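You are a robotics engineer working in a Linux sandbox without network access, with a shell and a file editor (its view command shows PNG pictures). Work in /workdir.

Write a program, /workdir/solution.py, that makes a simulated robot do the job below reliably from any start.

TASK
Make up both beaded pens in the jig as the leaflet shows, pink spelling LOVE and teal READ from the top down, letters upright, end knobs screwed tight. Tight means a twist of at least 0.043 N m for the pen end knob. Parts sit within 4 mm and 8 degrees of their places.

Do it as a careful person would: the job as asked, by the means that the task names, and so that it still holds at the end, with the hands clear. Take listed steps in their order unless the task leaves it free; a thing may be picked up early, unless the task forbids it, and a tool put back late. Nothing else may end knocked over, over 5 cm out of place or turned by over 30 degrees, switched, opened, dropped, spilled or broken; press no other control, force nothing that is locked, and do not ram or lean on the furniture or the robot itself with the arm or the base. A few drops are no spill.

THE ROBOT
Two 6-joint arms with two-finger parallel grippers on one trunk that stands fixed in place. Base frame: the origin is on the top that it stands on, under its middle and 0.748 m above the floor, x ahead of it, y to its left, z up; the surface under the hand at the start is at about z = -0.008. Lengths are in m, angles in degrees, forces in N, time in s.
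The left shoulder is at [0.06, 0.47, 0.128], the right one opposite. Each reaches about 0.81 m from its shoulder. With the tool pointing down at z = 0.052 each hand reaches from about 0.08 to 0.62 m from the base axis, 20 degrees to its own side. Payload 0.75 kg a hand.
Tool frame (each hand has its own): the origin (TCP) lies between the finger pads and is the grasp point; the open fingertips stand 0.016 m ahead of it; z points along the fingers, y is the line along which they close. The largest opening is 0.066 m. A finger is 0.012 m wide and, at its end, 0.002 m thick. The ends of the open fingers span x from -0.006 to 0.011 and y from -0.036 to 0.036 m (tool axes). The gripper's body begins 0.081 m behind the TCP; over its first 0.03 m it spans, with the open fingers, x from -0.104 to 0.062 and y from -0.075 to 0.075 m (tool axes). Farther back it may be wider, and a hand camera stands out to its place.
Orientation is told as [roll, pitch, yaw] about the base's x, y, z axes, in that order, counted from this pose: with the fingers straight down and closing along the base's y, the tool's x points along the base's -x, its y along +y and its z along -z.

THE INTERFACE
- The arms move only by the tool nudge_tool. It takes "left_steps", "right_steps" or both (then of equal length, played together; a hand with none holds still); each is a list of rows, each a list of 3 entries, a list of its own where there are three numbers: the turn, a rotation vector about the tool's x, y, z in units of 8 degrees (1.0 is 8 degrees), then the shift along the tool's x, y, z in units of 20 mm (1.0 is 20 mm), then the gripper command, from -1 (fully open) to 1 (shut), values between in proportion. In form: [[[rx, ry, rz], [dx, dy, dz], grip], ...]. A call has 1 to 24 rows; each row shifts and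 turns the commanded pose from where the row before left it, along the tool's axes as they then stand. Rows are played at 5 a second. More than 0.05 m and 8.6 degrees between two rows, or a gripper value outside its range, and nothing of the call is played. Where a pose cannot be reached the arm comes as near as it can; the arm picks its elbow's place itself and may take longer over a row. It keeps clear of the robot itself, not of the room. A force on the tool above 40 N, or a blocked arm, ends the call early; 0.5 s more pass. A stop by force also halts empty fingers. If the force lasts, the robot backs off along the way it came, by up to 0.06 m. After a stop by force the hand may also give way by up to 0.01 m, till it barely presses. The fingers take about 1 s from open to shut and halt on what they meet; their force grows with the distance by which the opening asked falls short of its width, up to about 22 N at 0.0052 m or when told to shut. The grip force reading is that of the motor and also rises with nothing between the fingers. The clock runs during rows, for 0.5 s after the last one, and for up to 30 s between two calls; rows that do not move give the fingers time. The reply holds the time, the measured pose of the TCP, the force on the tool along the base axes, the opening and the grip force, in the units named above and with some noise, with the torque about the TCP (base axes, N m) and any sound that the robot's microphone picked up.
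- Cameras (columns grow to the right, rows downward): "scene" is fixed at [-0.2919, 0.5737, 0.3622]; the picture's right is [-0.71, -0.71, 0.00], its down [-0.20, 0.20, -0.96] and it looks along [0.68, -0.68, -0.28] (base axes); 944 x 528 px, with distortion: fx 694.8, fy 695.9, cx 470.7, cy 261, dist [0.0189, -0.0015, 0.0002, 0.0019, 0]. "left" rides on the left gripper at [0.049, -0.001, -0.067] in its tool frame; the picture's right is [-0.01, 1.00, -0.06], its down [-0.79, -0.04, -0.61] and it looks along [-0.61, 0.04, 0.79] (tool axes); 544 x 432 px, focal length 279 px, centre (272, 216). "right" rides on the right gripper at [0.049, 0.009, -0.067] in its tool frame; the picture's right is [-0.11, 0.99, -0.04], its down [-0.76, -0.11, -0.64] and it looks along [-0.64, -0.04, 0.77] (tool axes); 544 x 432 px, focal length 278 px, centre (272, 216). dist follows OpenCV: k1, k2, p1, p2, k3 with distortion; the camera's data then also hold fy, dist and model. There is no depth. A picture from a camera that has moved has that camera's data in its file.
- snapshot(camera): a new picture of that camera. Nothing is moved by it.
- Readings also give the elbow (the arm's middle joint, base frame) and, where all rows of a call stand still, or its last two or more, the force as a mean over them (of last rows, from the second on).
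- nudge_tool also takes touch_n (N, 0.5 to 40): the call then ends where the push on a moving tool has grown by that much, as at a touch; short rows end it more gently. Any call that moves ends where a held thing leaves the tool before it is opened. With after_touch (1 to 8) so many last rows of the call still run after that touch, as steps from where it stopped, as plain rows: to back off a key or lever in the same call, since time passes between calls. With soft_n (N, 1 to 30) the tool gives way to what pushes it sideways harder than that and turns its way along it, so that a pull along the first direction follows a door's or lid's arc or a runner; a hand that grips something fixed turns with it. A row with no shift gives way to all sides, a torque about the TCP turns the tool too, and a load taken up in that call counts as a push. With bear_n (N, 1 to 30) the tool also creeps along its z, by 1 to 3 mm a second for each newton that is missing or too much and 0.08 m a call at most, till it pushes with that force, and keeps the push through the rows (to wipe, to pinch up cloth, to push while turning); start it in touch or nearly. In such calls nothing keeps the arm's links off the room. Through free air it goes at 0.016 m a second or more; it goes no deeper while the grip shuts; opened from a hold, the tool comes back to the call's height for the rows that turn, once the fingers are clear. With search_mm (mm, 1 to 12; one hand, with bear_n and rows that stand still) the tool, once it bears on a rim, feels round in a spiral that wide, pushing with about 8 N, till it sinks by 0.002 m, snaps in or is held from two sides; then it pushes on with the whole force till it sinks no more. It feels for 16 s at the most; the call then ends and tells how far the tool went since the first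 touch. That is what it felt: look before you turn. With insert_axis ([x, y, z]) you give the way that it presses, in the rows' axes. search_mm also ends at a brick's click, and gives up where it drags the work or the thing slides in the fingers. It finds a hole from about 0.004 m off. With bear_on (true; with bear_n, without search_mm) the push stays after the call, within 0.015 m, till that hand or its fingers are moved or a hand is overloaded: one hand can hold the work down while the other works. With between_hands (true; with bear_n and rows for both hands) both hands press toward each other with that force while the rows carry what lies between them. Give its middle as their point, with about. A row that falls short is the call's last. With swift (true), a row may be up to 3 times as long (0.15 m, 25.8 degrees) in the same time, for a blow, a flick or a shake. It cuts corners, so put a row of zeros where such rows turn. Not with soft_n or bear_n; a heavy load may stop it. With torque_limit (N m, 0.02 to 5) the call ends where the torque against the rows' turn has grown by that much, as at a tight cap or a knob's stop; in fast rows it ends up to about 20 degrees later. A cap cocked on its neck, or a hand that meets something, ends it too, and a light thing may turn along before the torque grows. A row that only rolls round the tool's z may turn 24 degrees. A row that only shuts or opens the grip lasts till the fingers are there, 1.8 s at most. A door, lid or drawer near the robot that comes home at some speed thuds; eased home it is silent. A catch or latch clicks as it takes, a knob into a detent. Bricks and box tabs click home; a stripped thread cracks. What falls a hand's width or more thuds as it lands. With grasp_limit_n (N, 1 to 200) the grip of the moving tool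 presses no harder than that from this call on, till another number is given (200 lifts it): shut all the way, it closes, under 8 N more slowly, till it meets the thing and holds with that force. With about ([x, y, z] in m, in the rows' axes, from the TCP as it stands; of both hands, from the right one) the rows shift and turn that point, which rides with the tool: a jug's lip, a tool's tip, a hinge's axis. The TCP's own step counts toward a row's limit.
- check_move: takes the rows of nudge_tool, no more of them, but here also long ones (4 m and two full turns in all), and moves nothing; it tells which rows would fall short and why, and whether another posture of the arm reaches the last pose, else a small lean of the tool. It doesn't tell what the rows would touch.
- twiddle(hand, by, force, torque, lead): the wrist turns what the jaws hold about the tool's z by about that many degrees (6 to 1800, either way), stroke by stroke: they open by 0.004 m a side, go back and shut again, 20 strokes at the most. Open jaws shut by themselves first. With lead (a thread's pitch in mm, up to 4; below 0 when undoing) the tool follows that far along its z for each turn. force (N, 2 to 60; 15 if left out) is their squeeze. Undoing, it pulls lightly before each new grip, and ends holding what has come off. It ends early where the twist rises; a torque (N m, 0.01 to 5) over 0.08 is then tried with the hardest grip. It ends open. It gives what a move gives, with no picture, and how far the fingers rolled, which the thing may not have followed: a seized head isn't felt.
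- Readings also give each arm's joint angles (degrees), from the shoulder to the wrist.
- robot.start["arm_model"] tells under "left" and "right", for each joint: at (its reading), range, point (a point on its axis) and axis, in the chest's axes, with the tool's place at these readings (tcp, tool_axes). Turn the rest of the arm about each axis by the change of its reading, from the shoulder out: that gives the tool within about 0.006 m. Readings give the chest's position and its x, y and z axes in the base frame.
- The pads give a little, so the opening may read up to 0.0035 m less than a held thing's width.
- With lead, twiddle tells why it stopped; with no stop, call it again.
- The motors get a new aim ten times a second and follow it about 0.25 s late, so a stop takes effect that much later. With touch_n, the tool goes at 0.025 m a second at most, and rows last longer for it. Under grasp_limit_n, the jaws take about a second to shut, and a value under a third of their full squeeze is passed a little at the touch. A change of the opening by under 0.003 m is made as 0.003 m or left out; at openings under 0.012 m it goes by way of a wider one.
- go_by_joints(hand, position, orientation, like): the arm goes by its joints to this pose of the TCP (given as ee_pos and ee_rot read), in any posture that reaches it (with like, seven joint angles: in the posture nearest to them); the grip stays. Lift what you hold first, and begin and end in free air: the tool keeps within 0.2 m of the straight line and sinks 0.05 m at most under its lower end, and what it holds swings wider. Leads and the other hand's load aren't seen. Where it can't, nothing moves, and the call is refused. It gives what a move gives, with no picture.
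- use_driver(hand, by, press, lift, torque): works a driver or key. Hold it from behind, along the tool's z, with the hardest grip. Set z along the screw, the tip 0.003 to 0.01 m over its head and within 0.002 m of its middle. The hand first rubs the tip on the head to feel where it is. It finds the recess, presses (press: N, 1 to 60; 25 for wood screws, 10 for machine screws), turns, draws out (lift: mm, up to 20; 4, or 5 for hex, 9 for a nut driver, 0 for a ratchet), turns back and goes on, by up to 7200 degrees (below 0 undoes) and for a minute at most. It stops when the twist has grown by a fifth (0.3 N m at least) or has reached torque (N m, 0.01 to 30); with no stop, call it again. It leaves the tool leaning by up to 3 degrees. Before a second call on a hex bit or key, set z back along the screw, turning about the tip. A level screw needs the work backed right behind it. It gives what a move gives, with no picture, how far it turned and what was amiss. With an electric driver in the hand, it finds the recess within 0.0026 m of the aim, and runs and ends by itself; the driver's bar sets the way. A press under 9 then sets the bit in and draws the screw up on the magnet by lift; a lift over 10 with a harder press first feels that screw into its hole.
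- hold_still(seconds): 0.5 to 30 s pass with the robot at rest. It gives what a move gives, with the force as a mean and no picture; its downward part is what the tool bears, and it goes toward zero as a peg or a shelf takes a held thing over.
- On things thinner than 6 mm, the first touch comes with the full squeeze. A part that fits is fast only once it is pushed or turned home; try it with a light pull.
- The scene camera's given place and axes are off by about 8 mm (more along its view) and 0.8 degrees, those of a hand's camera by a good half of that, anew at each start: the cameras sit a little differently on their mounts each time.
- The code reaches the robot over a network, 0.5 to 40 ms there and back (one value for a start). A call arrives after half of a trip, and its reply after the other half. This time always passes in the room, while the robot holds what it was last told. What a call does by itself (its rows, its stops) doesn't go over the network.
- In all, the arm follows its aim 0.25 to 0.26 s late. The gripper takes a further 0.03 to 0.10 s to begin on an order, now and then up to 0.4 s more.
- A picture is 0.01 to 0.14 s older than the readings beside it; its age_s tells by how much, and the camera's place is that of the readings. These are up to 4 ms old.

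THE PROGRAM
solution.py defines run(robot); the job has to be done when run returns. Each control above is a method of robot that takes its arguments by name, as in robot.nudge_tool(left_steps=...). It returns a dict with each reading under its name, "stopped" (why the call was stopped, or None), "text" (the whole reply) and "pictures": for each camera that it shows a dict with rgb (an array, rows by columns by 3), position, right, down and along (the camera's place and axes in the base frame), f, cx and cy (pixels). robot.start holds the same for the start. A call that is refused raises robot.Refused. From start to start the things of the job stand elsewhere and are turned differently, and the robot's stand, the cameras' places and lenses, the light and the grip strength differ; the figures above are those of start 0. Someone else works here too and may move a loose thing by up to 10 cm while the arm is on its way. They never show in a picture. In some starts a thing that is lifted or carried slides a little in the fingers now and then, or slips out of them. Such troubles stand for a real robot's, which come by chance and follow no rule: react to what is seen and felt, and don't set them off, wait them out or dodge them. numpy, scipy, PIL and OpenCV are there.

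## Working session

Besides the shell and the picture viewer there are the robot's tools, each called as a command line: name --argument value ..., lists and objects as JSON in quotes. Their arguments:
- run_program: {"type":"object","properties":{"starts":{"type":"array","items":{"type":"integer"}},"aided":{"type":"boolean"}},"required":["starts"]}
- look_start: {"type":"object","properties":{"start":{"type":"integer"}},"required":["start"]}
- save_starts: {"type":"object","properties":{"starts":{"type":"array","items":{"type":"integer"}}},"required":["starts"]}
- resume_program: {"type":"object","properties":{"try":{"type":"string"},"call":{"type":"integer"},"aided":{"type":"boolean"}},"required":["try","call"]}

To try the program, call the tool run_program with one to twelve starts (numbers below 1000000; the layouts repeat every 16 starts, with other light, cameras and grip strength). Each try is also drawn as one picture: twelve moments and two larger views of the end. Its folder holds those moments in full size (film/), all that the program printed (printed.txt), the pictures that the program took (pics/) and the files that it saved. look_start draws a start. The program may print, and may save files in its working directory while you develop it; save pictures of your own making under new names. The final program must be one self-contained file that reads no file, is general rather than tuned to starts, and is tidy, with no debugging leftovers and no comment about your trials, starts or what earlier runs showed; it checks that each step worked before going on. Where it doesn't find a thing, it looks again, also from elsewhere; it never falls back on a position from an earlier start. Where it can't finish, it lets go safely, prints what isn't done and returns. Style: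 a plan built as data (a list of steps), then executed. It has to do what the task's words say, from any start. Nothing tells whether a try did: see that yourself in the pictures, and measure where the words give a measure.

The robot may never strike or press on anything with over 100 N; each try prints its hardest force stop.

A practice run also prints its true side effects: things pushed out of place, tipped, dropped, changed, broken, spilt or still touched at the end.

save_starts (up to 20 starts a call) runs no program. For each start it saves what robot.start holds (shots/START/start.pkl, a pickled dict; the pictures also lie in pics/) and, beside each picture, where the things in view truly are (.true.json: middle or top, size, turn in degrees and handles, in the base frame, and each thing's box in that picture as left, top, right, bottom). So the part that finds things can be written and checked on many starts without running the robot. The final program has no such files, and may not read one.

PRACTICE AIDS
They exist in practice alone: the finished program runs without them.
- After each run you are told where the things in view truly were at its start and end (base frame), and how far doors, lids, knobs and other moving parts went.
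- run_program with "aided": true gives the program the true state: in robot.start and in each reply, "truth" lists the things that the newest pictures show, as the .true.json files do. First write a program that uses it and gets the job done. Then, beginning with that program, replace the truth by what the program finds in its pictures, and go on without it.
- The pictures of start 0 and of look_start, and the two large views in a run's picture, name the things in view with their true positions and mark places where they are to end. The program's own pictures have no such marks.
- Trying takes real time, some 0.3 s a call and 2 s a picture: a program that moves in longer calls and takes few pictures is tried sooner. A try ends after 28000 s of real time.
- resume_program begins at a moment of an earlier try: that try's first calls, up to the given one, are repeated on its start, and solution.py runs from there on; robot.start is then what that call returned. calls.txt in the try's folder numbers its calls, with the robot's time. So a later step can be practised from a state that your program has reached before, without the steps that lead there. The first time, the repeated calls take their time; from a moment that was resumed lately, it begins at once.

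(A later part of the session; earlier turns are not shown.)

View /workdir/v/a.png

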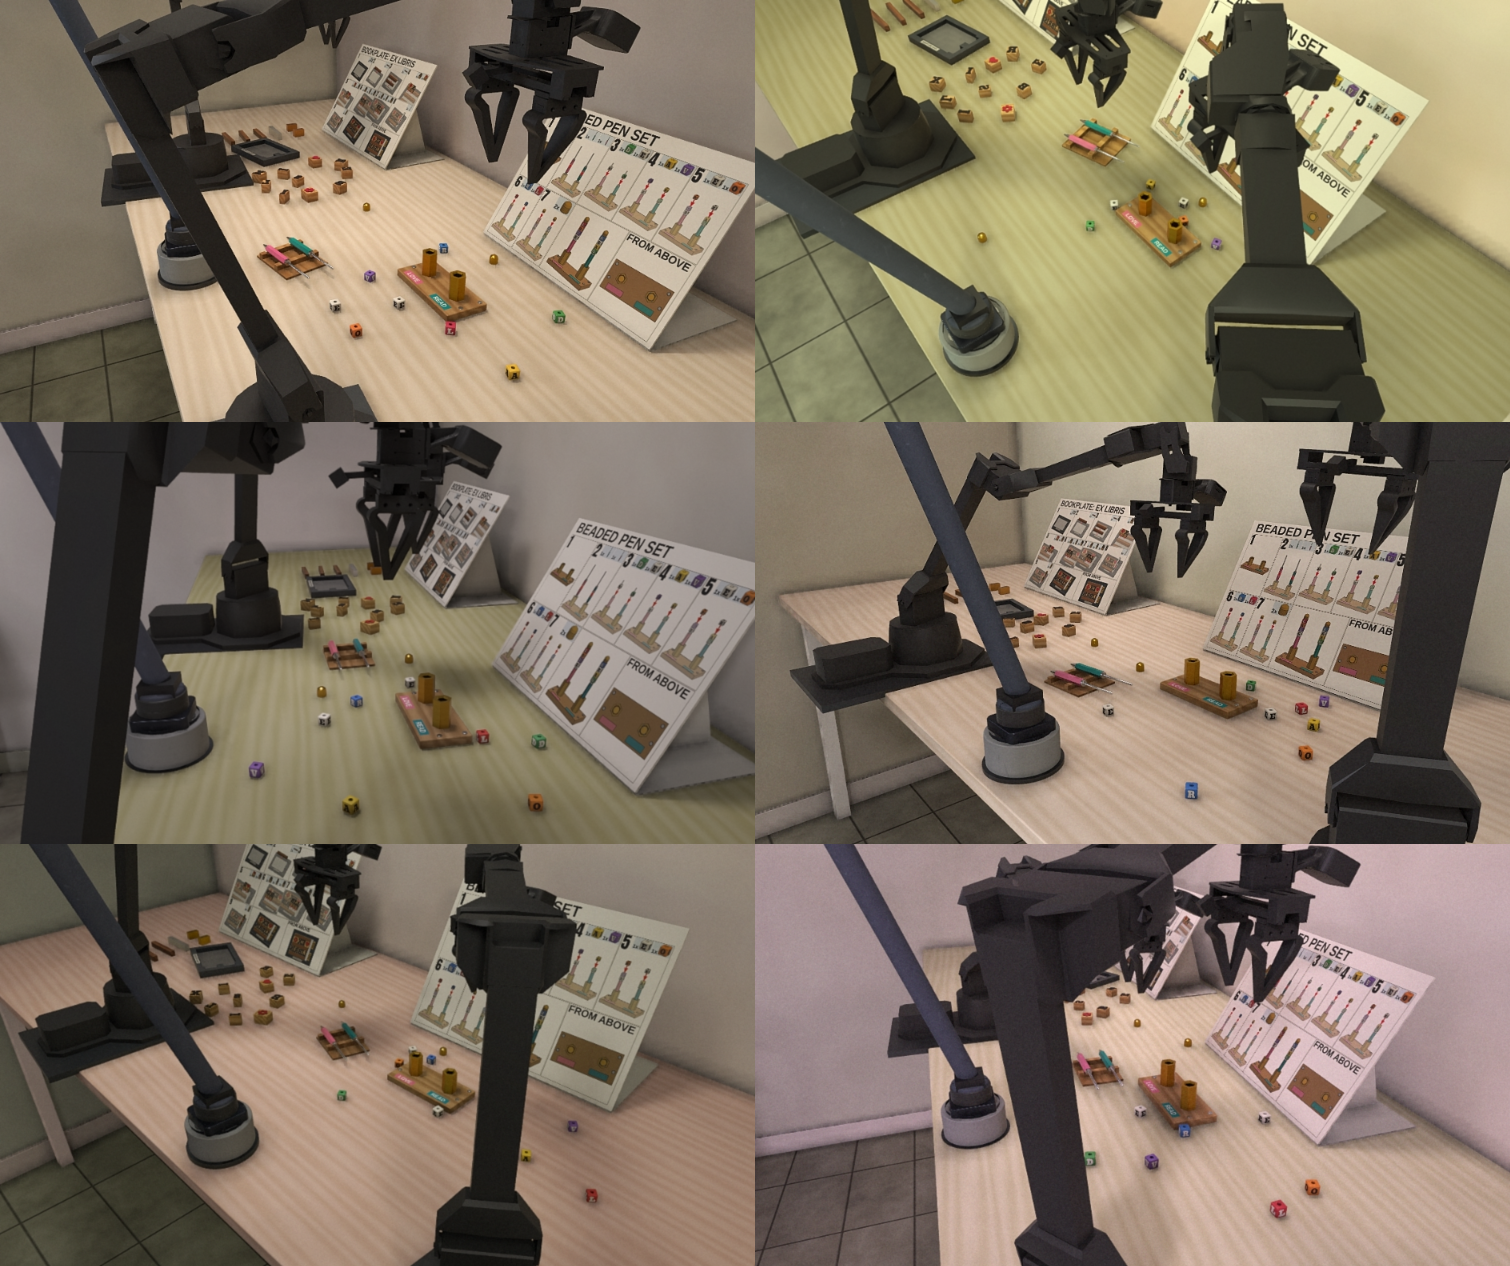

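```bash
cd /workdir; cat > solution.py <<'E'
import numpy as np, pickle, time
from scipy.spatial.transform import Rotation as Rot
R0=np.diag([-1.,1,-1])
def Rrpy(r): return Rot.from_euler('xyz',r,degrees=True).as_matrix()@R0
LOG=[]
def run(robot):
    st={'r':robot.start}
    def pose(h): return np.array(st['r'][h+'_ee_pos']),Rrpy(st['r'][h+'_ee_rot'])
    def move(h,p,R,g=-1):
        p0,Ra=pose(h)
        rv=Rot.from_matrix(Ra.T@R).as_rotvec()
        n=int(max(1,np.ceil(np.linalg.norm(p-p0)/.03),np.ceil(np.degrees(np.linalg.norm(rv))/8)))
        rows=[];Rc=Ra
        for i in range(n):
            rows.append([list(np.degrees(rv)/n/8),list(Rc.T@(p-p0)/n/.02),g])
            Rc=Rc@Rot.from_rotvec(rv/n).as_matrix()
        t=time.time()
        st['r']=robot.nudge_tool(**{h+'_steps':rows})
        p1,R1=pose(h)
        print(h,'err mm',np.round((p1-p)*1000,1),'deg',np.round(np.degrees(Rot.from_matrix(R1@R.T).as_rotvec()),1),st['r']['stopped'],st['r']['clock'],list(st['r'].get('pictures',{}).keys()),round(time.time()-t,2),st['r'][h+'_ft_force'],st['r'][h+'_joint angles'])
    def snap(c):
        t=time.time()
        r=robot.snapshot(camera=c)
        LOG.append({k:(v if k!='pictures' else {a:dict(b) for a,b in v.items()}) for k,v in r.items()})
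        print('snap',round(time.time()-t,2),r['clock'] if 'clock' in r else r.keys())
        return r
    print(robot.start['truth'])
    print([a for a in dir(robot)])
    A=np.array
    move('right',A([.3,-.35,.25]),Rrpy([0,0,0]))
    print(st['r']['text'])
    for p,r in [([.36,.1,.22],[0,-25,0]),([.42,.18,.2],[0,-25,0]),([.42,.02,.2],[0,-25,0]),([.34,.0,.12],[0,0,0]),([.34,.0,.12],[0,0,0]),([.34,.03,.075],[0,0,0]),([.28,.22,.06],[0,0,0]),([.33,.125,.03],[0,0,0]),([.407,.107,.03],[0,0,0])]:
        move('left',A(p),Rrpy(r))
        move('left',A(p),Rrpy(r))
        r=snap('left')
    print(r['text'])
    pickle.dump(LOG,open('log.pkl','wb'))
E
```

```text
(no output)
```

run_program --starts '[3]' --aided true

```text
start 3: the program ran to its end; ended at 22 s after 28 calls; force stops 0; side effects: none; picture: runs/003_start3/film.png
truly, at the start (base frame, m): pink pen barrel middle [0.251, 0.244, 0.012], turned 82.0 degrees; white letter bead middle [0.322, -0.133, 0.001], turned -158.0 degrees; purple letter bead middle [0.361, 0.133, 0.001], turned -132.0 degrees; orange letter bead middle [0.422, -0.179, 0.001], turned 169.0 degrees; red letter bead middle [0.446, -0.059, 0.001], turned 126.0 degrees; teal pen barrel middle [0.296, 0.222, 0.012], turned 67.0 degrees; green letter bead middle [0.37, -0.159, 0.001], turned 126.0 degrees; yellow letter bead middle [0.522, -0.216, 0.001], turned 26.0 degrees; white letter bead middle [0.4, -0.079, 0.001], turned 18.0 degrees; blue letter bead middle [0.305, 0.123, 0.001], turned -104.0 degrees; pen end knob middle [0.407, 0.107, 0.002], turned -91.0 degrees; pen end knob middle [0.068, 0.193, 0.002], turned -32.0 degrees; pen rest middle [0.284, 0.253, 0.001], turned -110.0 degrees; leaflet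 middle [0.594, 0.099, 0.126], turned -84.0 degrees; flower type block middle [0.256, 0.438, 0.005], turned -100.0 degrees; letter b type block middle [0.312, 0.47, 0.005], turned -101.0 degrees
truly, at the end (base frame, m): pink pen barrel middle [0.251, 0.244, 0.012], turned 82.0 degrees; white letter bead middle [0.322, -0.133, 0.001], turned -158.0 degrees; purple letter bead middle [0.361, 0.133, 0.001], turned -132.0 degrees; orange letter bead middle [0.422, -0.179, 0.001], turned 169.0 degrees; red letter bead middle [0.446, -0.059, 0.001], turned 126.0 degrees; teal pen barrel middle [0.296, 0.222, 0.012], turned 67.0 degrees; green letter bead middle [0.37, -0.159, 0.001], turned 126.0 degrees; yellow letter bead middle [0.522, -0.216, 0.001], turned 26.0 degrees; white letter bead middle [0.4, -0.079, 0.001], turned 18.0 degrees; blue letter bead middle [0.305, 0.123, 0.001], turned -104.0 degrees; pen end knob middle [0.407, 0.107, 0.002], turned -91.0 degrees; pen end knob middle [0.068, 0.193, 0.002], turned -32.0 degrees; leaflet middle [0.594, 0.099, 0.126], turned -84.0 degrees; pen rest middle [0.284, 0.253, 0.001], turned -110.0 degrees; flower type block middle [0.256, 0.438, 0.005], turned -100.0 degrees; letter b type block middle [0.312, 0.47, 0.005], turned -101.0 degrees
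4, 0.0, 88.5, -19.8, 66.7, 52.0]
left err mm [-1.1 -0.9 -2.5] deg [ 0.3  0.3 -0.5] None 6.4 [] 0.84 [0.6, -1.3, -1.0] [46.6, 8.5, 0.0, 88.6, -19.3, 66.7, 51.1]
snap 0.37 dict_keys(['stopped', 'text', 'taken', 'truth', 'pictures'])
left err mm [ 1.2  2.8 14.7] deg [-0.6 -0.5  0.1] None 8.2 [] 0.86 [-3.5, 4.6, -1.2] [58.3, 37.8, 0.0, 39.3, -21.1, 88.4, 56.4]
left err mm [2.6 1.7 3.3] deg [-0.3 -0.4  0.3] None 8.9 [] 0.38 [0.2, -0.4, 1.2] [58.3, 38.0, 0.0, 41.2, -21.3, 86.8, 57.1]
snap 0.38 dict_keys(['stopped', 'text', 'taken', 'truth', 'pictures'])
left err mm [ 0.6 -2.5 -1.2] deg [-0.2 -0.5 -0. ] None 10.5 [] 0.71 [-1.3, 1.9, -0.4] [59.4, 43.0, 0.0, 44.7, -0.2, 91.9, 59.3]
left err mm [-1.1 -0.8 -5.1] deg [ 0.4  0.2 -0. ] None 11.3 [] 0.38 [1.1, -1.7, 0.6] [59.4, 43.2, 0.0, 45.1, 0.0, 92.1, 59.3]
snap 0.59 dict_keys(['stopped', 'text', 'taken', 'truth', 'pictures'])
left err mm [-2.6  0.9 -5.1] deg [ 0.9  0.6 -0.1] None 12.1 [] 0.39 [1.6, -1.7, 0.5] [59.4, 43.2, 0.0, 45.1, 0.1, 92.7, 59.2]
left err mm [-0.4  0.1 -7.2] deg [ 0.4  0.4 -0.2] None 12.8 [] 0.38 [3.2, -5.4, 0.6] [59.2, 43.2, 0.0, 45.5, 0.2, 91.9, 59.0]
snap 0.31 dict_keys(['stopped', 'text', 'taken', 'truth', 'pictures'])
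left err mm [ 0.1  0.4 -1.2] deg [0.  0.  0.4] None 13.8 [] 0.52 [3.5, -4.6, -0.6] [57.5, 36.7, 0.0, 64.7, 0.0, 78.6, 57.8]
left err mm [-0.3  0.5  1.1] deg [-0.4 -0.2 -0.2] None 14.7 [] 0.45 [1.0, -2.2, -0.5] [57.5, 36.2, 0.0, 65.1, 0.1, 78.3, 57.2]
snap 0.32 dict_keys(['stopped', 'text', 'taken', 'truth', 'pictures'])
left err mm [ 1.7 -1.1  6. ] deg [-0.6 -0.   0.1] None 16.6 [] 0.95 [1.4, -2.2, -1.2] [48.3, 3.6, 0.0, 118.1, 0.5, 57.8, 48.1]
left err mm [0.9 0.  3.9] deg [-0.7 -0.1 -0. ] None 17.4 [] 0.62 [0.6, -1.1, 1.1] [48.3, 3.6, 0.0, 118.7, 0.4, 57.2, 48.1]
snap 0.36 dict_keys(['stopped', 'text', 'taken', 'truth', 'pictures'])
left err mm [-0.2  2.6 -0.6] deg [ 0.1 -0.5  0.2] None 18.8 [] 0.71 [-2.4, 2.8, 0.6] [51.9, 23.7, 0.0, 96.2, -0.4, 59.9, 52.3]
left err mm [ 1.4  0.3 -0.2] deg [ 0.2 -0.4 -0.1] None 19.5 [] 0.39 [-1.6, 2.0, -0.7] [52.0, 24.2, 0.0, 95.4, -0.4, 60.4, 52.0]
snap 0.43 dict_keys(['stopped', 'text', 'taken', 'truth', 'pictures'])
left err mm [-2.3 -2.  -0.5] deg [ 0.   0.4 -0.1] None 20.7 [] 0.62 [-2.6, 2.0, 0.5] [46.5, 35.6, 0.0, 75.5, 0.3, 69.1, 46.3]
left err mm [-0.8 -2.  -0.6] deg [-0.1  0.3 -0.1] None 21.5 [] 0.38 [-2.9, 2.8, 0.3] [46.4, 35.7, 0.0, 75.3, 0.3, 69.2, 46.2]
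snap 0.39 dict_keys(['stopped', 'text', 'taken', 'truth', 'pictures'])
taken
```

```bash
cd /workdir/runs/003_start3; ls -R . | head -60; cut -c1-900 printed.txt | head -32; head -c 1200 calls.txt; cd /workdir; cat > tools/m.py <<'E'
import sys,cv2,numpy as np
# usage: m.py cols scale rot files...
cols=int(sys.argv[1]);sc=float(sys.argv[2]);rot=int(sys.argv[3])
ims=[]
for f in sys.argv[4:]:
    im=cv2.imread(f)
    if rot: im=im[::-1,::-1].copy()
    im=cv2.resize(im,None,fx=sc,fy=sc,interpolation=cv2.INTER_CUBIC if sc>1 else cv2.INTER_AREA)
    cv2.putText(im,f.split('/')[-1][:-4],(3,14),0,.45,(255,255,0),1)
    ims.append(im)
H=max(i.shape[0] for i in ims);W=max(i.shape[1] for i in ims)
ims=[np.pad(i,((0,H-i.shape[0]),(0,W-i.shape[1]),(0,0))) for i in ims]
while len(ims)%cols: ims.append(ims[0]*0)
cv2.imwrite('/workdir/v/a.png',np.vstack([np.hstack(ims[i:i+cols]) for i in range(0,len(ims),cols)]))
E
python3 tools/m.py 3 1.2 1 $(ls runs/003_start3/pics/*left.png | tail -9)
```

```text
.:
calls.txt
film
film.png
log.pkl
pics
printed.txt
solution.py

./film:
00_0s.png
01_0s.png
02_6s.png
03_6s.png
04_6s.png
05_11s.png
06_11s.png
07_17s.png
08_17s.png
09_17s.png
10_22s.png
11_22s.png

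./pics:
000_left.json
000_left.png
000_right.json
000_right.png
000_scene.json
000_scene.png
004_left.json
004_left.png
008_left.json
008_left.png
011_left.json
011_left.png
015_left.json
015_left.png
018_left.json
018_left.png
021_left.json
021_left.png
025_left.json
025_left.png
028_left.json
028_left.png
031_left.json
031_left.png
[{'name': 'pink pen barrel', 'centre': [0.251, 0.244, 0.012], 'size': [0.012, 0.014, 0.155], 'yaw': 82.0, 'tilt': 90, 'foot_top_z': [0.006, 0.018]}, {'name': 'white letter bead', 'centre': [0.322, -0.133, 0.001], 'size': [0.015, 0.015, 0.015], 'yaw': -158.0, 'tilt': 0, 'foot_top_z': [-0.006, 0.009]}, {'name': 'purple letter bead', 'centre': [0.361, 0.133, 0.001], 'size': [0.015, 0.015, 0.015], 'yaw': -132.0, 'tilt': 0, 'foot_top_z': [-0.006, 0.009]}, {'name': 'orange letter bead', 'centre': [0.422, -0.179, 0.001], 'size': [0.015, 0.015, 0.015], 'yaw': 169.0, 'tilt': 0, 'foot_top_z': [-0.006, 0.009]}, {'name': 'red letter bead', 'centre': [0.446, -0.059, 0.001], 'size': [0.015, 0.015, 0.015], 'yaw': 126.0, 'tilt': 0, 'foot_top_z': [-0.006, 0.009]}, {'name': 'teal pen barrel', 'centre': [0.296, 0.222, 0.012], 'size': [0.012, 0.014, 0.155], 'yaw': 67.0, 'tilt': 90, 'foot_top_z': [0.006, 0.0
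['Refused', '__class__', '__copy__', '__deepcopy__', '__delattr__', '__dict__', '__dir__', '__doc__', '__eq__', '__firstlineno__', '__format__', '__ge__', '__getattr__', '__getattribute__', '__getstate__', '__gt__', '__hash__', '__init__', '__init_subclass__', '__le__', '__lt__', '__module__', '__ne__', '__new__', '__reduce__', '__reduce_ex__', '__repr__', '__setattr__', '__sizeof__', '__static_attributes__', '__str__', '__subclasshook__', '__weakref__', '_answer', '_n', 'start']
right err mm [ 1.   0.4 -1.2] deg [ 0.4 -0.  -0.2] None 2.2 [] 1.11 [2.4, 2.3, 0.8] [26.3, -17.0, 0.0, 103.9, 0.4, 93.0, 26.4]
clock: 2.2
left_ee_pos: [0.3252, 0.1379, 0.2254]
left_ee_rot: [0.8, 0.4, -0.3]
left_ft_force: [0.3, -0.8, 0.1]
left_wrist_torque: [0.01, 0.05, -0.02]
left_gripper_width: 0.066
left_gripper_force: 0.0
left_joint angles: [51.5, 13.7, 0.0, 72.6, -0.2, 94.6, 51.1]
left_elbow: [0.1399, 0.3689, 0.405]
right_ee_pos: [0.301, -0.3496, 0.2488]
right_ee_rot: [0.4, 0.0, -0.2]
right_ft_force: [2.4, 2.3, 0.8]
right_wrist_torque: [0.01, -0.03, -0.02]
right_gripper_width: 0.066
right_gripper_force: 0.1
right_joint angles: [26.3, -17.0, 0.0, 103.9, 0.4, 93.0, 26.4]
right_elbow: [0.0321, -0.4842, 0.4319]
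right joints allow a turn about the tool's z of: [140.0, -200.0]
chest position: [-0.0001, -0.0001, 0.1281]
chest axes: [[1.0, 0.0, 0.0], [0.0, 1.0, 0.0], [0.0, 0.0, 1.0]]
left err mm [-1.4 -1.   2.9] deg [-0.5  0.3  0.2] None 3.5 [] 0.68 [-0.3, -1.3, 1.5] [59.8, 13.5, 0.0, 76.8, -21.6, 77.3, 62.6]
left err mm [ 0.6 -0.1  0. ] deg [-0.1 -0.3 -0. ] None 4.3 [] 0.39 [0.9, 0.1, 1.9] [59.8, 13.5, 0.0, 77.5, -22.2, 76.7, 62.6]
snap 0.52 dict_keys(['stopped', 'text', 'taken', 'truth', 'pictures'])
left err mm [ 0.6 -1.5 -8.6] deg [0.8 0.5 0.1] None 5.7 [] 0.71 [2.3, -2.6, 1.2] [46.7, 9.4, 0.0, 88.5, -19.8, 66.7, 52.0]
left err mm [-1.1 -0.9 -2.5] deg [ 0.3  0.3 -0.5] None 6.4 [] 0.84 [0.6, -1.3, -1.0] [46.6, 8.5, 0.0, 88.6, -19.3, 66.7, 51.1]
snap 0.37 dict_keys(['stopped', 'text', 'taken', 'truth', 'pictures'])
left err mm [ 1.2  2.8 14.7] deg [-0.6 -0.5  0.1] None 8.2 [] 0.86 [-3.5, 4.6, -1.2] [58.3, 37.8, 0.0, 39.3, -21.1, 88.4, 56.4]
left err mm [2.6 1.7 3.3] deg [-0.3 -0.4  0.3] None 8.9 [] 0.38 [0.2, -0.4, 1.2] [58.3, 38.0, 0.0, 41.2, -21.3, 86.8, 57.1]
snap 0.38 dict_keys(['stopped', 'text', 'taken', 'truth', 'pictures'])
1 2.2 s nudge_tool
2 3.5 s nudge_tool
3 4.3 s nudge_tool
4 4.3 s snapshot
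5 5.7 s nudge_tool
6 6.4 s nudge_tool
7 6.4 s snapshot
8 8.2 s nudge_tool
9 8.9 s nudge_tool
10 9.0 s snapshot
11 10.5 s nudge_tool
12 11.3 s nudge_tool
13 11.3 s snapshot
14 12.1 s nudge_tool
15 12.8 s nudge_tool
16 12.8 s snapshot
17 13.8 s nudge_tool
18 14.7 s nudge_tool
19 14.7 s snapshot
20 16.6 s nudge_tool
21 17.4 s nudge_tool
22 17.4 s snapshot
23 18.8 s nudge_tool
24 19.5 s nudge_tool
25 19.6 s snapshot
26 20.7 s nudge_tool
27 21.5 s nudge_tool
28 21.5 s snapshot
```

View /workdir/v/a.png

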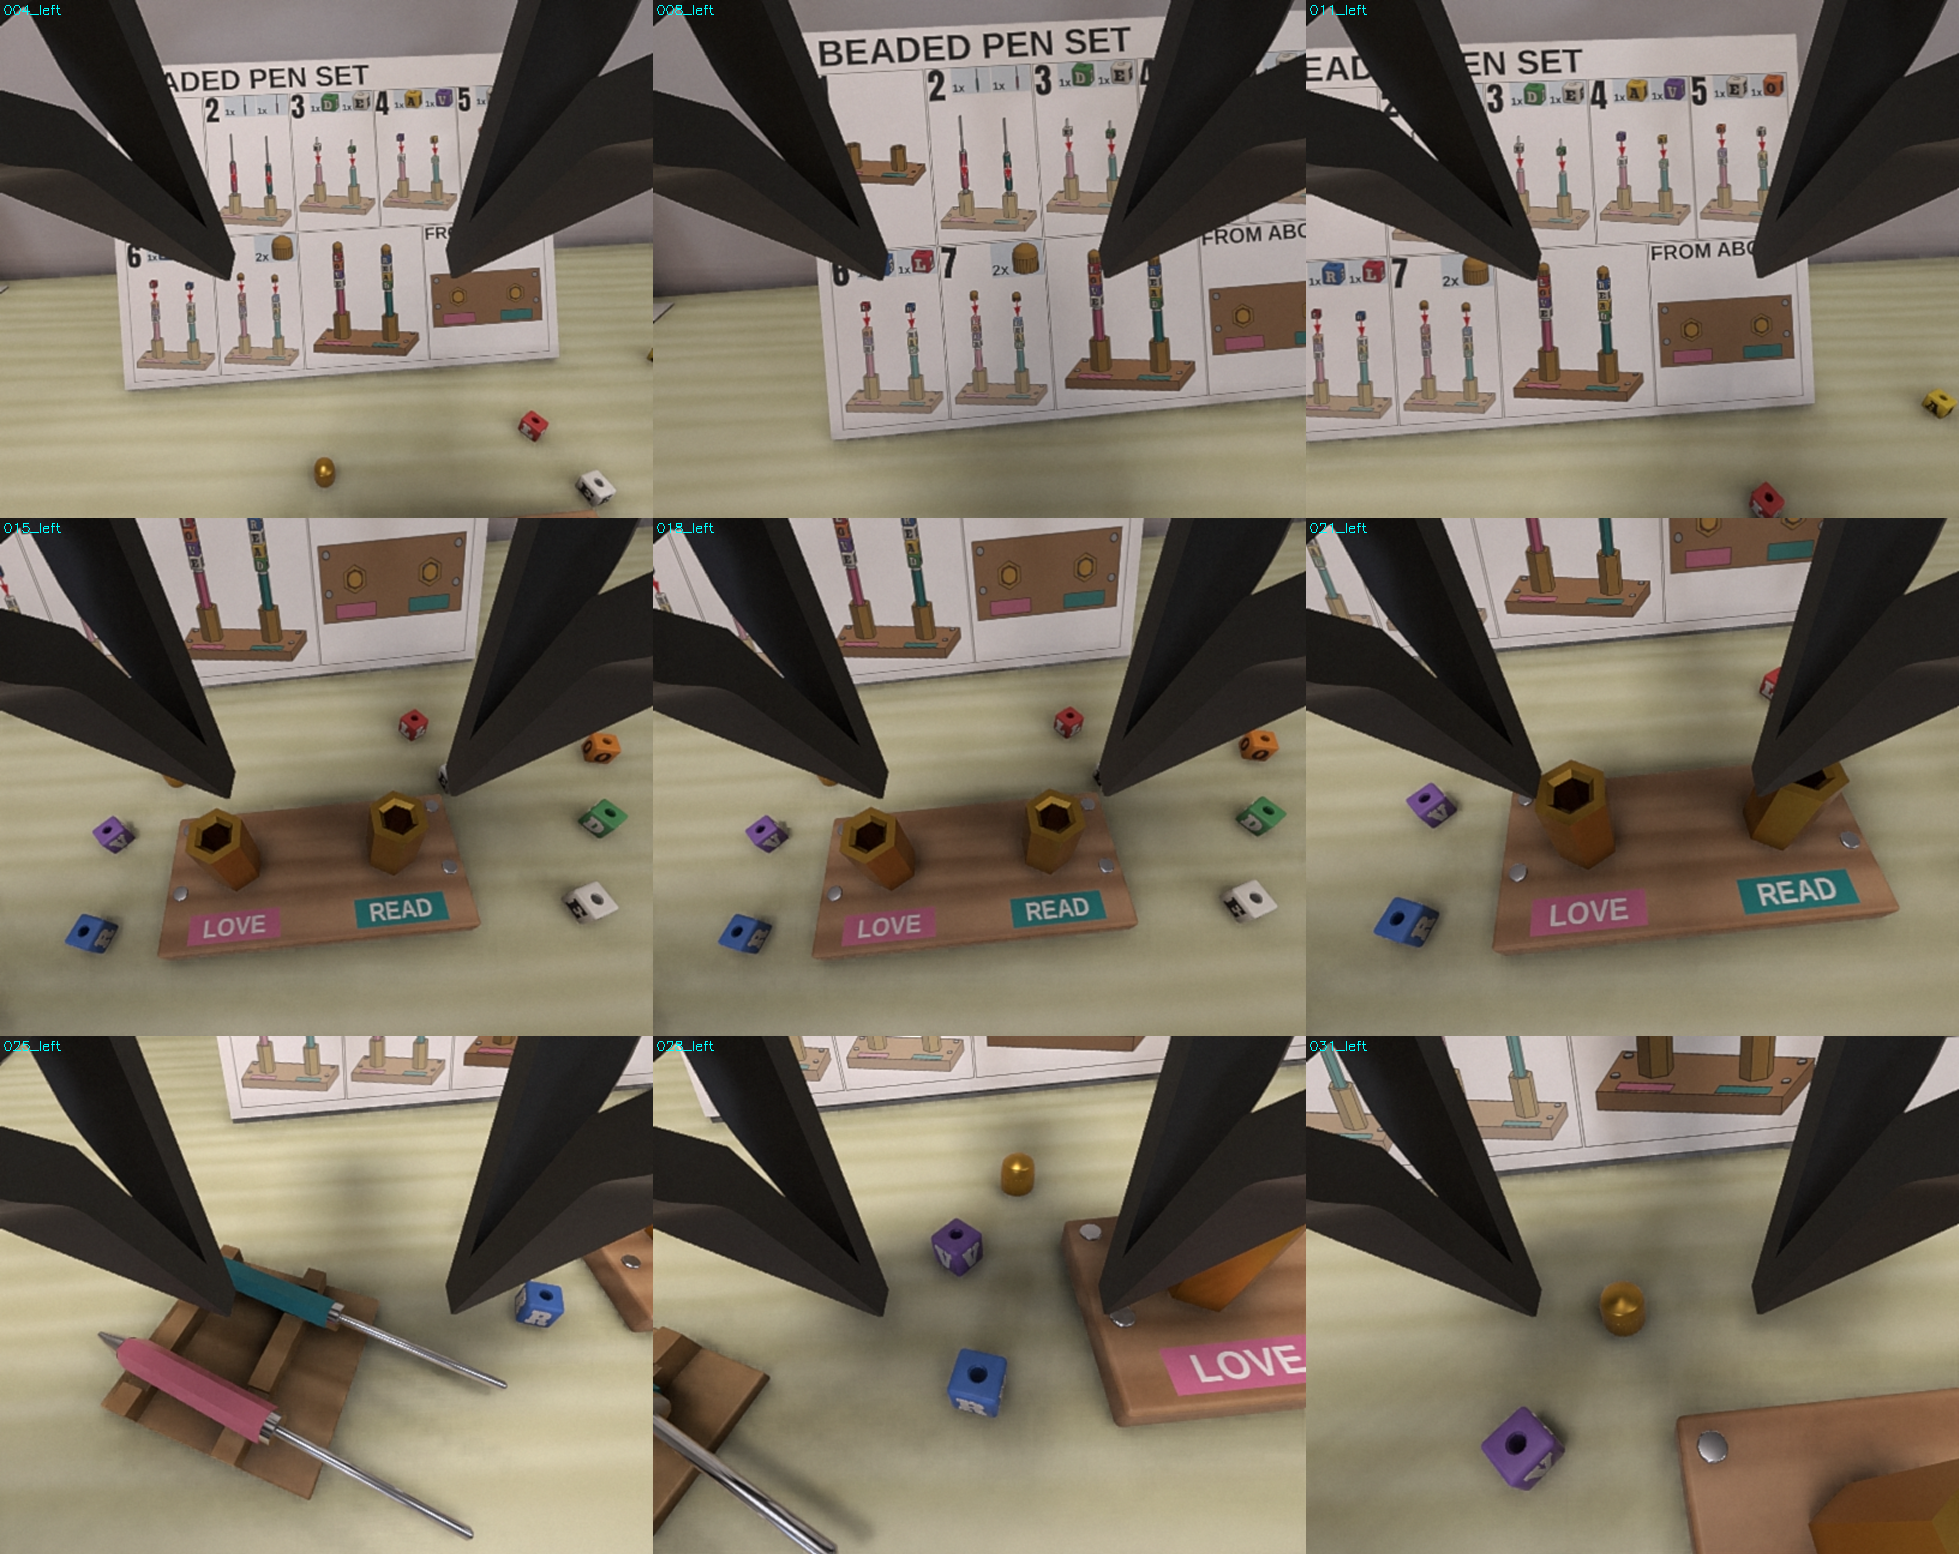

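```bash
cd /workdir; cat > solution.py <<'E'
import numpy as np, pickle, time
from scipy.spatial.transform import Rotation as Rot
R0=np.diag([-1.,1,-1])
def Rrpy(r): return Rot.from_euler('xyz',r,degrees=True).as_matrix()@R0
np.set_printoptions(suppress=True,linewidth=200)
def run(robot):
    out=open('out.txt','w')
    def P(*a): print(*a,file=out,flush=True)
    st={'r':robot.start}
    def pose(h): return np.array(st['r'][h+'_ee_pos']),Rrpy(st['r'][h+'_ee_rot'])
    def move(h,p,R,g=-1):
        p0,Ra=pose(h)
        rv=Rot.from_matrix(Ra.T@R).as_rotvec()
        n=int(max(1,np.ceil(np.linalg.norm(p-p0)/.03),np.ceil(np.degrees(np.linalg.norm(rv))/8)))
        rows=[];Rc=Ra
        for i in range(n):
            rows.append([list(np.degrees(rv)/n/8),list(Rc.T@(p-p0)/n/.02),g])
            Rc=Rc@Rot.from_rotvec(rv/n).as_matrix()
        st['r']=robot.nudge_tool(**{h+'_steps':rows})
    A=np.array
    move('right',A([.3,-.35,.25]),Rrpy([0,0,0]))
    h='left'
    c=A([.34,.03,.17])
    move(h,c,Rrpy([0,0,0]))
    cum=np.zeros(3)
    def step(d,n=1,z=0):
        p0,Ra=pose(h)
        rows=[[[0,0,0],list(Ra.T@A(d)/1000/n/.02),-1]]*n+[[[0,0,0],[0,0,0],-1]]*z
        st['r']=robot.nudge_tool(**{h+'_steps':rows})
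        p1,R1=pose(h); cum[:]+=d
        P(d,n,z,'moved',np.round((p1-p0)*1000,1),'at',np.round((p1-c)*1000,1),'cum',cum,st['r'][h+'_ee_rot'],st['r'][h+'_ft_force'],st['r'][h+'_joint angles'])
    for i in range(3): step([0,0,0])
    step([0,0,0],10)
    step([0,0,0],10)
    for ax in range(3):
        for s in (1,-1):
            for i in range(4):
                d=[0,0,0];d[ax]=s
                step(d)
    for ax in range(3):
        for s in (1,-1):
            for i in range(2):
                d=[0,0,0];d[ax]=s*3
                step(d,2,4)
    for i in range(4): step([0,0,-10],5,0)
    for i in range(2):
        st['r']=robot.hold_still(seconds=3);P(np.round((pose(h)[0]-c)*1000,1))
    P(robot.check_move(left_steps=[[[0,0,0],[0,-20,0],-1]]))
E
```

```text
(no output)
```

run_program --starts '[3]' --aided true

```text
start 3: the program ran to its end; ended at 63 s after 50 calls; force stops 0; side effects: none; picture: runs/004_start3/film.png
truly, at the start (base frame, m): pink pen barrel middle [0.251, 0.244, 0.012], turned 82.0 degrees; white letter bead middle [0.322, -0.133, 0.001], turned -158.0 degrees; purple letter bead middle [0.361, 0.133, 0.001], turned -132.0 degrees; orange letter bead middle [0.422, -0.179, 0.001], turned 169.0 degrees; red letter bead middle [0.446, -0.059, 0.001], turned 126.0 degrees; teal pen barrel middle [0.296, 0.222, 0.012], turned 67.0 degrees; green letter bead middle [0.37, -0.159, 0.001], turned 126.0 degrees; yellow letter bead middle [0.522, -0.216, 0.001], turned 26.0 degrees; white letter bead middle [0.4, -0.079, 0.001], turned 18.0 degrees; blue letter bead middle [0.305, 0.123, 0.001], turned -104.0 degrees; pen end knob middle [0.407, 0.107, 0.002], turned -91.0 degrees; pen end knob middle [0.068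, 0.193, 0.002], turned -32.0 degrees; pen rest middle [0.284, 0.253, 0.001], turned -110.0 degrees; leaflet middle [0.594, 0.099, 0.126], turned -84.0 degrees; flower type block middle [0.256, 0.438, 0.005], turned -100.0 degrees; letter b type block middle [0.312, 0.47, 0.005], turned -101.0 degrees
truly, at the end (base frame, m): pink pen barrel middle [0.251, 0.244, 0.012], turned 82.0 degrees; white letter bead middle [0.322, -0.133, 0.001], turned -158.0 degrees; purple letter bead middle [0.361, 0.133, 0.001], turned -132.0 degrees; orange letter bead middle [0.422, -0.179, 0.001], turned 169.0 degrees; red letter bead middle [0.446, -0.059, 0.001], turned 126.0 degrees; teal pen barrel middle [0.296, 0.222, 0.012], turned 67.0 degrees; green letter bead middle [0.37, -0.159, 0.001], turned 126.0 degrees; yellow letter bead middle [0.522, -0.216, 0.001], turned 26.0 degrees; white letter bead middle [0.4, -0.079, 0.001], turned 18.0 degrees; blue letter bead middle [0.305, 0.123, 0.001], turned -104.0 degrees; pen end knob middle [0.407, 0.107, 0.002], turned -91.0 degrees; pen end knob middle [0.068, 0.193, 0.002], turned -32.0 degrees; leaflet middle [0.594, 0.099, 0.126], turned -84.0 degrees; pen rest middle [0.284, 0.253, 0.001], turned -110.0 degrees; flower type block middle [0.256, 0.438, 0.005], turned -100.0 degrees
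```

```bash
cd /workdir; cat $(ls -d runs/* | tail -1)/out.txt
```

```text
[0, 0, 0] 1 0 moved [ 0.3 -0.4 -0.3] at [-0.6  0.2  1.6] cum [0. 0. 0.] [0.1, -0.2, -0.2] [-1.9, 4.5, -1.4] [57.6, 35.6, 0.0, 47.9, -0.2, 96.5, 57.3]
[0, 0, 0] 1 0 moved [0. 0. 0.] at [-0.6  0.2  1.6] cum [0. 0. 0.] [0.1, -0.2, -0.2] [-2.9, 4.2, -1.2] [57.6, 35.6, 0.0, 47.9, -0.2, 96.5, 57.3]
[0, 0, 0] 1 0 moved [0. 0. 0.] at [-0.6  0.2  1.6] cum [0. 0. 0.] [0.1, -0.2, -0.2] [-2.0, 3.7, -1.7] [57.6, 35.6, 0.0, 47.9, -0.2, 96.5, 57.3]
[0, 0, 0] 10 0 moved [0. 0. 0.] at [-0.6  0.2  1.6] cum [0. 0. 0.] [0.1, -0.2, -0.2] [-3.1, 4.5, -0.9] [57.6, 35.6, 0.0, 47.9, -0.2, 96.5, 57.3]
[0, 0, 0] 10 0 moved [0. 0. 0.] at [-0.6  0.2  1.6] cum [0. 0. 0.] [0.1, -0.2, -0.2] [-1.9, 3.6, -1.5] [57.6, 35.6, 0.0, 47.9, -0.2, 96.5, 57.3]
[1, 0, 0] 1 0 moved [ 0.8 -1.2  0.3] at [ 0.2 -1.   1.9] cum [1. 0. 0.] [0.1, -0.2, -0.2] [-3.0, 4.4, -1.9] [57.6, 36.0, 0.0, 47.1, -0.2, 96.9, 57.3]
[1, 0, 0] 1 0 moved [ 0.2 -0.4  0.8] at [ 0.4 -1.4  2.7] cum [2. 0. 0.] [0.1, -0.2, -0.2] [-2.4, 4.6, -1.5] [57.6, 36.2, 0.0, 46.7, -0.2, 97.2, 57.3]
[1, 0, 0] 1 0 moved [ 0.3 -0.4 -0.5] at [ 0.7 -1.8  2.2] cum [3. 0. 0.] [0.1, -0.2, -0.2] [-3.1, 4.0, -1.7] [57.6, 36.3, 0.0, 46.5, -0.2, 97.2, 57.3]
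[1, 0, 0] 1 0 moved [1.  0.7 0. ] at [ 1.7 -1.1  2.2] cum [4. 0. 0.] [0.1, -0.2, -0.2] [-2.4, 2.9, -1.5] [57.5, 36.3, 0.0, 46.5, -0.2, 97.2, 57.2]
[-1, 0, 0] 1 0 moved [0.2 0.1 0. ] at [ 1.9 -1.   2.2] cum [3. 0. 0.] [0.1, -0.2, -0.2] [-1.6, 3.3, -0.8] [57.5, 36.3, 0.0, 46.5, -0.2, 97.2, 57.2]
[-1, 0, 0] 1 0 moved [ 0.   0.  -0.1] at [ 1.9 -1.   2.1] cum [2. 0. 0.] [0.1, -0.2, -0.2] [-0.6, -1.0, 0.7] [57.5, 36.3, 0.0, 46.5, -0.2, 97.2, 57.2]
[-1, 0, 0] 1 0 moved [-0.4  0.7 -1.2] at [ 1.5 -0.3  0.9] cum [1. 0. 0.] [0.3, -0.1, -0.2] [1.1, -1.6, 0.4] [57.5, 36.3, 0.0, 46.8, -0.2, 97.2, 57.2]
[-1, 0, 0] 1 0 moved [0. 0. 0.] at [ 1.5 -0.3  0.9] cum [0. 0. 0.] [0.3, -0.1, -0.2] [1.2, -1.7, 1.2] [57.5, 36.3, 0.0, 46.8, -0.2, 97.2, 57.2]
[0, 1, 0] 1 0 moved [-0.6  0.8 -3. ] at [ 0.9  0.5 -2.1] cum [0. 1. 0.] [0.6, 0.2, -0.2] [1.8, -3.0, 1.1] [57.5, 36.3, 0.0, 47.4, -0.2, 97.0, 57.2]
[0, 1, 0] 1 0 moved [-0.3  0.4 -1.6] at [ 0.6  0.9 -3.7] cum [0. 2. 0.] [0.8, 0.3, -0.2] [1.7, -3.1, 1.7] [57.5, 36.3, 0.0, 47.7, -0.2, 96.8, 57.2]
[0, 1, 0] 1 0 moved [-0.2  0.2 -2.1] at [ 0.4  1.1 -5.8] cum [0. 3. 0.] [0.9, 0.3, -0.2] [1.8, -3.5, 0.6] [57.5, 36.3, 0.0, 48.1, -0.2, 96.6, 57.2]
[0, 1, 0] 1 0 moved [-0.1  0.7 -2.9] at [ 0.3  1.8 -8.7] cum [0. 4. 0.] [1.1, 0.5, -0.2] [3.7, -5.9, 1.1] [57.5, 36.3, 0.0, 48.7, -0.2, 96.3, 57.2]
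[0, -1, 0] 1 0 moved [0. 0. 0.] at [ 0.3  1.8 -8.7] cum [0. 3. 0.] [1.1, 0.5, -0.2] [0.6, 0.7, -1.2] [57.5, 36.3, 0.0, 48.7, -0.2, 96.3, 57.2]
[0, -1, 0] 1 0 moved [0. 0. 0.] at [ 0.3  1.8 -8.7] cum [0. 2. 0.] [1.1, 0.5, -0.2] [0.8, 0.5, -0.3] [57.5, 36.3, 0.0, 48.7, -0.2, 96.3, 57.2]
[0, -1, 0] 1 0 moved [ 0.6 -1.2  3.6] at [ 0.9  0.6 -5.1] cum [0. 1. 0.] [0.7, 0.2, -0.2] [-1.2, 2.0, -1.3] [57.5, 36.3, 0.0, 48.0, -0.2, 96.5, 57.2]
[0, -1, 0] 1 0 moved [0.  0.  0.1] at [ 0.9  0.6 -5. ] cum [0. 0. 0.] [0.7, 0.2, -0.2] [-1.5, 1.7, -2.2] [57.5, 36.3, 0.0, 47.9, -0.2, 96.5, 57.2]
[0, 0, 1] 1 0 moved [ 0.3 -0.8  3.1] at [ 1.2 -0.2 -1.9] cum [0. 0. 1.] [0.5, 0.1, -0.2] [-0.2, 0.8, -0.8] [57.5, 36.3, 0.0, 47.3, -0.2, 96.8, 57.3]
[0, 0, 1] 1 0 moved [0.3 0.1 1.7] at [ 1.5 -0.1 -0.2] cum [0. 0. 2.] [0.4, 0.0, -0.2] [-2.4, 3.2, -1.8] [57.5, 36.3, 0.0, 47.0, -0.2, 97.1, 57.3]
[0, 0, 1] 1 0 moved [-0.2  0.1  0.1] at [ 1.3  0.  -0.1] cum [0. 0. 3.] [0.4, 0.1, -0.2] [-0.9, 2.6, -1.2] [57.5, 36.3, 0.0, 47.0, -0.2, 97.2, 57.3]
[0, 0, 1] 1 0 moved [-0.7  0.3  1.4] at [0.6 0.3 1.3] cum [0. 0. 4.] [0.5, 0.1, -0.2] [-1.6, 3.2, -1.4] [57.5, 36.3, 0.0, 46.6, -0.2, 97.6, 57.3]
[0, 0, -1] 1 0 moved [0. 0. 1.] at [0.6 0.3 2.3] cum [0. 0. 3.] [0.5, 0.1, -0.1] [0.9, -1.5, 1.0] [57.5, 36.3, 0.0, 46.5, -0.2, 97.7, 57.3]
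[0, 0, -1] 1 0 moved [ 0.   0.  -0.4] at [0.6 0.3 1.9] cum [0. 0. 2.] [0.5, 0.1, -0.1] [1.4, -2.1, 1.2] [57.5, 36.3, 0.0, 46.6, -0.2, 97.6, 57.3]
[0, 0, -1] 1 0 moved [ 0.  -0.4 -1.6] at [ 0.6 -0.1  0.3] cum [0. 0. 1.] [0.5, 0.1, -0.1] [2.2, -2.6, 2.0] [57.5, 36.3, 0.0, 46.9, -0.2, 97.3, 57.3]
[0, 0, -1] 1 0 moved [ 0.   0.  -0.5] at [ 0.6 -0.1 -0.2] cum [0. 0. 0.] [0.5, 0.1, -0.1] [2.2, -3.4, 2.0] [57.5, 36.3, 0.0, 47.0, -0.2, 97.2, 57.3]
[3, 0, 0] 2 4 moved [ 0.2 -0.1  0. ] at [ 0.8 -0.2 -0.2] cum [3. 0. 0.] [0.5, 0.1, -0.2] [-2.3, 3.1, -0.4] [57.5, 36.3, 0.0, 47.0, -0.2, 97.2, 57.2]
[3, 0, 0] 2 4 moved [ 2.9 -1.1  3.1] at [ 3.7 -1.3  2.9] cum [6. 0. 0.] [0.1, -0.2, -0.2] [-3.1, 4.3, -2.1] [57.3, 36.8, 0.0, 45.6, -0.2, 97.6, 57.1]
[-3, 0, 0] 2 4 moved [-0.1  0.7 -1.4] at [ 3.6 -0.6  1.5] cum [3. 0. 0.] [0.2, -0.1, -0.2] [1.7, -1.4, 0.7] [57.3, 36.8, 0.0, 45.9, -0.2, 97.6, 57.1]
[-3, 0, 0] 2 4 moved [-1.7  0.4 -3.3] at [ 1.9 -0.2 -1.8] cum [0. 0. 0.] [0.7, 0.2, -0.2] [2.1, -2.9, 0.6] [57.4, 36.7, 0.0, 46.6, -0.2, 97.3, 57.2]
[0, 3, 0] 2 4 moved [-1.4  2.2 -8.5] at [  0.5   2.  -10.3] cum [0. 3. 0.] [1.3, 0.6, -0.2] [2.1, -3.7, -0.4] [57.4, 36.5, 0.0, 48.7, -0.2, 96.3, 57.2]
[0, 3, 0] 2 4 moved [-1.2  2.6  0. ] at [ -0.7   4.6 -10.3] cum [0. 6. 0.] [1.4, 0.6, -0.2] [2.7, -3.1, -0.4] [57.4, 35.7, 0.0, 50.0, -0.2, 95.8, 57.2]
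[0, -3, 0] 2 4 moved [ 1.1 -1.9  4.8] at [ 0.4  2.7 -5.5] cum [0. 3. 0.] [0.8, 0.3, -0.2] [-1.0, 1.7, -1.5] [57.4, 35.7, 0.0, 49.0, -0.2, 96.1, 57.2]
[0, -3, 0] 2 4 moved [ 0.  -2.   5.2] at [ 0.4  0.7 -0.3] cum [0. 0. 0.] [0.3, -0.1, -0.2] [-0.9, 3.8, -2.3] [57.5, 35.7, 0.0, 48.0, -0.2, 96.5, 57.3]
[0, 0, 3] 2 4 moved [-0.2  0.3  3.8] at [0.2 1.  3.5] cum [0. 0. 3.] [0.2, -0.1, -0.2] [-2.6, 4.3, -1.1] [57.5, 35.8, 0.0, 47.2, -0.2, 97.2, 57.3]
[0, 0, 3] 2 4 moved [-0.1  0.   4.7] at [0.1 1.  8.2] cum [0. 0. 6.] [0.1, -0.2, -0.2] [-2.4, 4.2, -1.2] [57.5, 35.8, 0.0, 46.3, -0.2, 97.9, 57.3]
[0, 0, -3] 2 4 moved [ 0.2 -0.2 -0.5] at [0.3 0.8 7.7] cum [0. 0. 3.] [0.1, -0.1, -0.2] [-0.7, 1.9, 0.7] [57.5, 35.9, 0.0, 46.3, -0.2, 97.9, 57.3]
[0, 0, -3] 2 4 moved [ 0.4 -0.9 -1.6] at [ 0.7 -0.1  6.1] cum [0. 0. 0.] [-0.1, -0.3, -0.2] [0.3, 0.1, 1.9] [57.5, 35.8, 0.0, 46.6, -0.2, 97.4, 57.3]
[0, 0, -10] 5 0 moved [  0.5  -0.6 -10.9] at [ 1.2 -0.7 -4.8] cum [  0.   0. -10.] [0.0, -0.2, -0.2] [0.2, -0.7, 1.8] [57.5, 35.8, 0.0, 48.7, -0.2, 95.4, 57.3]
[0, 0, -10] 5 0 moved [  0.3  -0.2 -13. ] at [  1.5  -0.9 -17.8] cum [  0.   0. -20.] [0.1, -0.1, -0.2] [1.4, -1.2, 1.8] [57.5, 35.7, 0.0, 51.4, -0.2, 93.0, 57.3]
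[0, 0, -10] 5 0 moved [  0.1   0.  -10.2] at [  1.6  -0.9 -28. ] cum [  0.   0. -30.] [0.2, -0.1, -0.2] [0.1, -1.6, 2.0] [57.5, 35.7, 0.0, 53.3, -0.2, 91.1, 57.3]
[0, 0, -10] 5 0 moved [ -0.4   0.6 -10.4] at [  1.2  -0.3 -38.4] cum [  0.   0. -40.] [0.2, -0.1, -0.1] [0.2, -1.1, 0.7] [57.5, 35.7, 0.0, 55.4, -0.2, 89.1, 57.3]
[  1.2  -0.3 -38.4]
[  1.2  -0.3 -38.4]
{'stopped': None, 'text': 'left hand would fall short: row 1 (row 1: the arm is stretched; short by 0.344 m and 0.0 degrees; no clear posture reaches the last pose from here)', 'left hand would fall short': 'row 1 (row 1: the arm is stretched; short by 0.344 m and 0.0 degrees; no clear posture reaches the last pose from here)', 'truth': [{'name': 'pink pen barrel', 'centre': [0.251, 0.244, 0.012], 'size': [0.012, 0.014, 0.155], 'yaw': 82.0, 'tilt': 90, 'foot_top_z': [0.006, 0.018]}, {'name': 'white letter bead', 'centre': [0.322, -0.133, 0.001], 'size': [0.015, 0.015, 0.015], 'yaw': -158.0, 'tilt': 0, 'foot_top_z': [-0.006, 0.009]}, {'name': 'purple letter bead', 'centre': [0.361, 0.133, 0.001], 'size': [0.015, 0.015, 0.015], 'yaw': -132.0, 'tilt': 0, 'foot_top_z': [-0.006, 0.009]}, {'name': 'orange letter bead', 'centre': [0.422, -0.179, 0.001], 'size': [0.015, 0.015, 0.015], 'yaw': 169.0, 'tilt': 0, 'foot_top_z': [-0.006, 0.009]}, {'name': 'red letter bead', 'centre': [0.446, -0.059, 0.001], 'size': [0.015, 0.015, 0.015], 'yaw': 126.0, 'tilt': 0, 'foot_top_z': [-0.006, 0.009]}, {'name': 'teal pen barrel', 'centre': [0.296, 0.222, 0.012], 'size': [0.012, 0.014, 0.155], 'yaw': 67.0, 'tilt': 90, 'foot_top_z': [0.006, 0.018]}, {'name': 'green letter bead', 'centre': [0.37, -0.159, 0.001], 'size': [0.015, 0.015, 0.015], 'yaw': 126.0, 'tilt': 0, 'foot_top_z': [-0.006, 0.009]}, {'name': 'yellow letter bead', 'centre':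 [0.522, -0.216, 0.001], 'size': [0.015, 0.015, 0.015], 'yaw': 26.0, 'tilt': 0, 'foot_top_z': [-0.006, 0.009]}, {'name': 'white letter bead', 'centre': [0.4, -0.079, 0.001], 'size': [0.015, 0.015, 0.015], 'yaw': 18.0, 'tilt': 0, 'foot_top_z': [-0.006, 0.009]}, {'name': 'blue letter bead', 'centre': [0.305, 0.123, 0.001], 'size': [0.015, 0.015, 0.015], 'yaw': -104.0, 'tilt': 0, 'foot_top_z': [-0.006, 0.009]}, {'name': 'pen end knob', 'centre': [0.407, 0.107, 0.002], 'size': [0.016, 0.016, 0.017], 'yaw': -91.0, 'tilt': 0, 'foot_top_z': [-0.006, 0.011]}, {'name': 'pen end knob', 'centre': [0.068, 0.193, 0.002], 'size': [0.016, 0.016, 0.017], 'yaw': -32.0, 'tilt': 0, 'foot_top_z': [-0.006, 0.011]}, {'name': 'leaflet', 'centre': [0.594, 0.099, 0.126], 'size': [0.419, 0.192, 0.265], 'yaw': -84.0, 'tilt': 0, 'foot_top_z': [-0.006, 0.258]}, {'name': 'pen rest', 'centre': [0.284, 0.253, 0.001], 'size': [0.094, 0.089, 0.015], 'yaw': -110.0, 'tilt': 0, 'foot_top_z': [-0.006, 0.009]}, {'name': 'flower type block', 'centre': [0.256, 0.438, 0.005], 'size': [0.031, 0.025, 0.023], 'yaw': -100.0, 'tilt': 0, 'foot_top_z': [-0.006, 0.017]}], 'pictures': {}}
```

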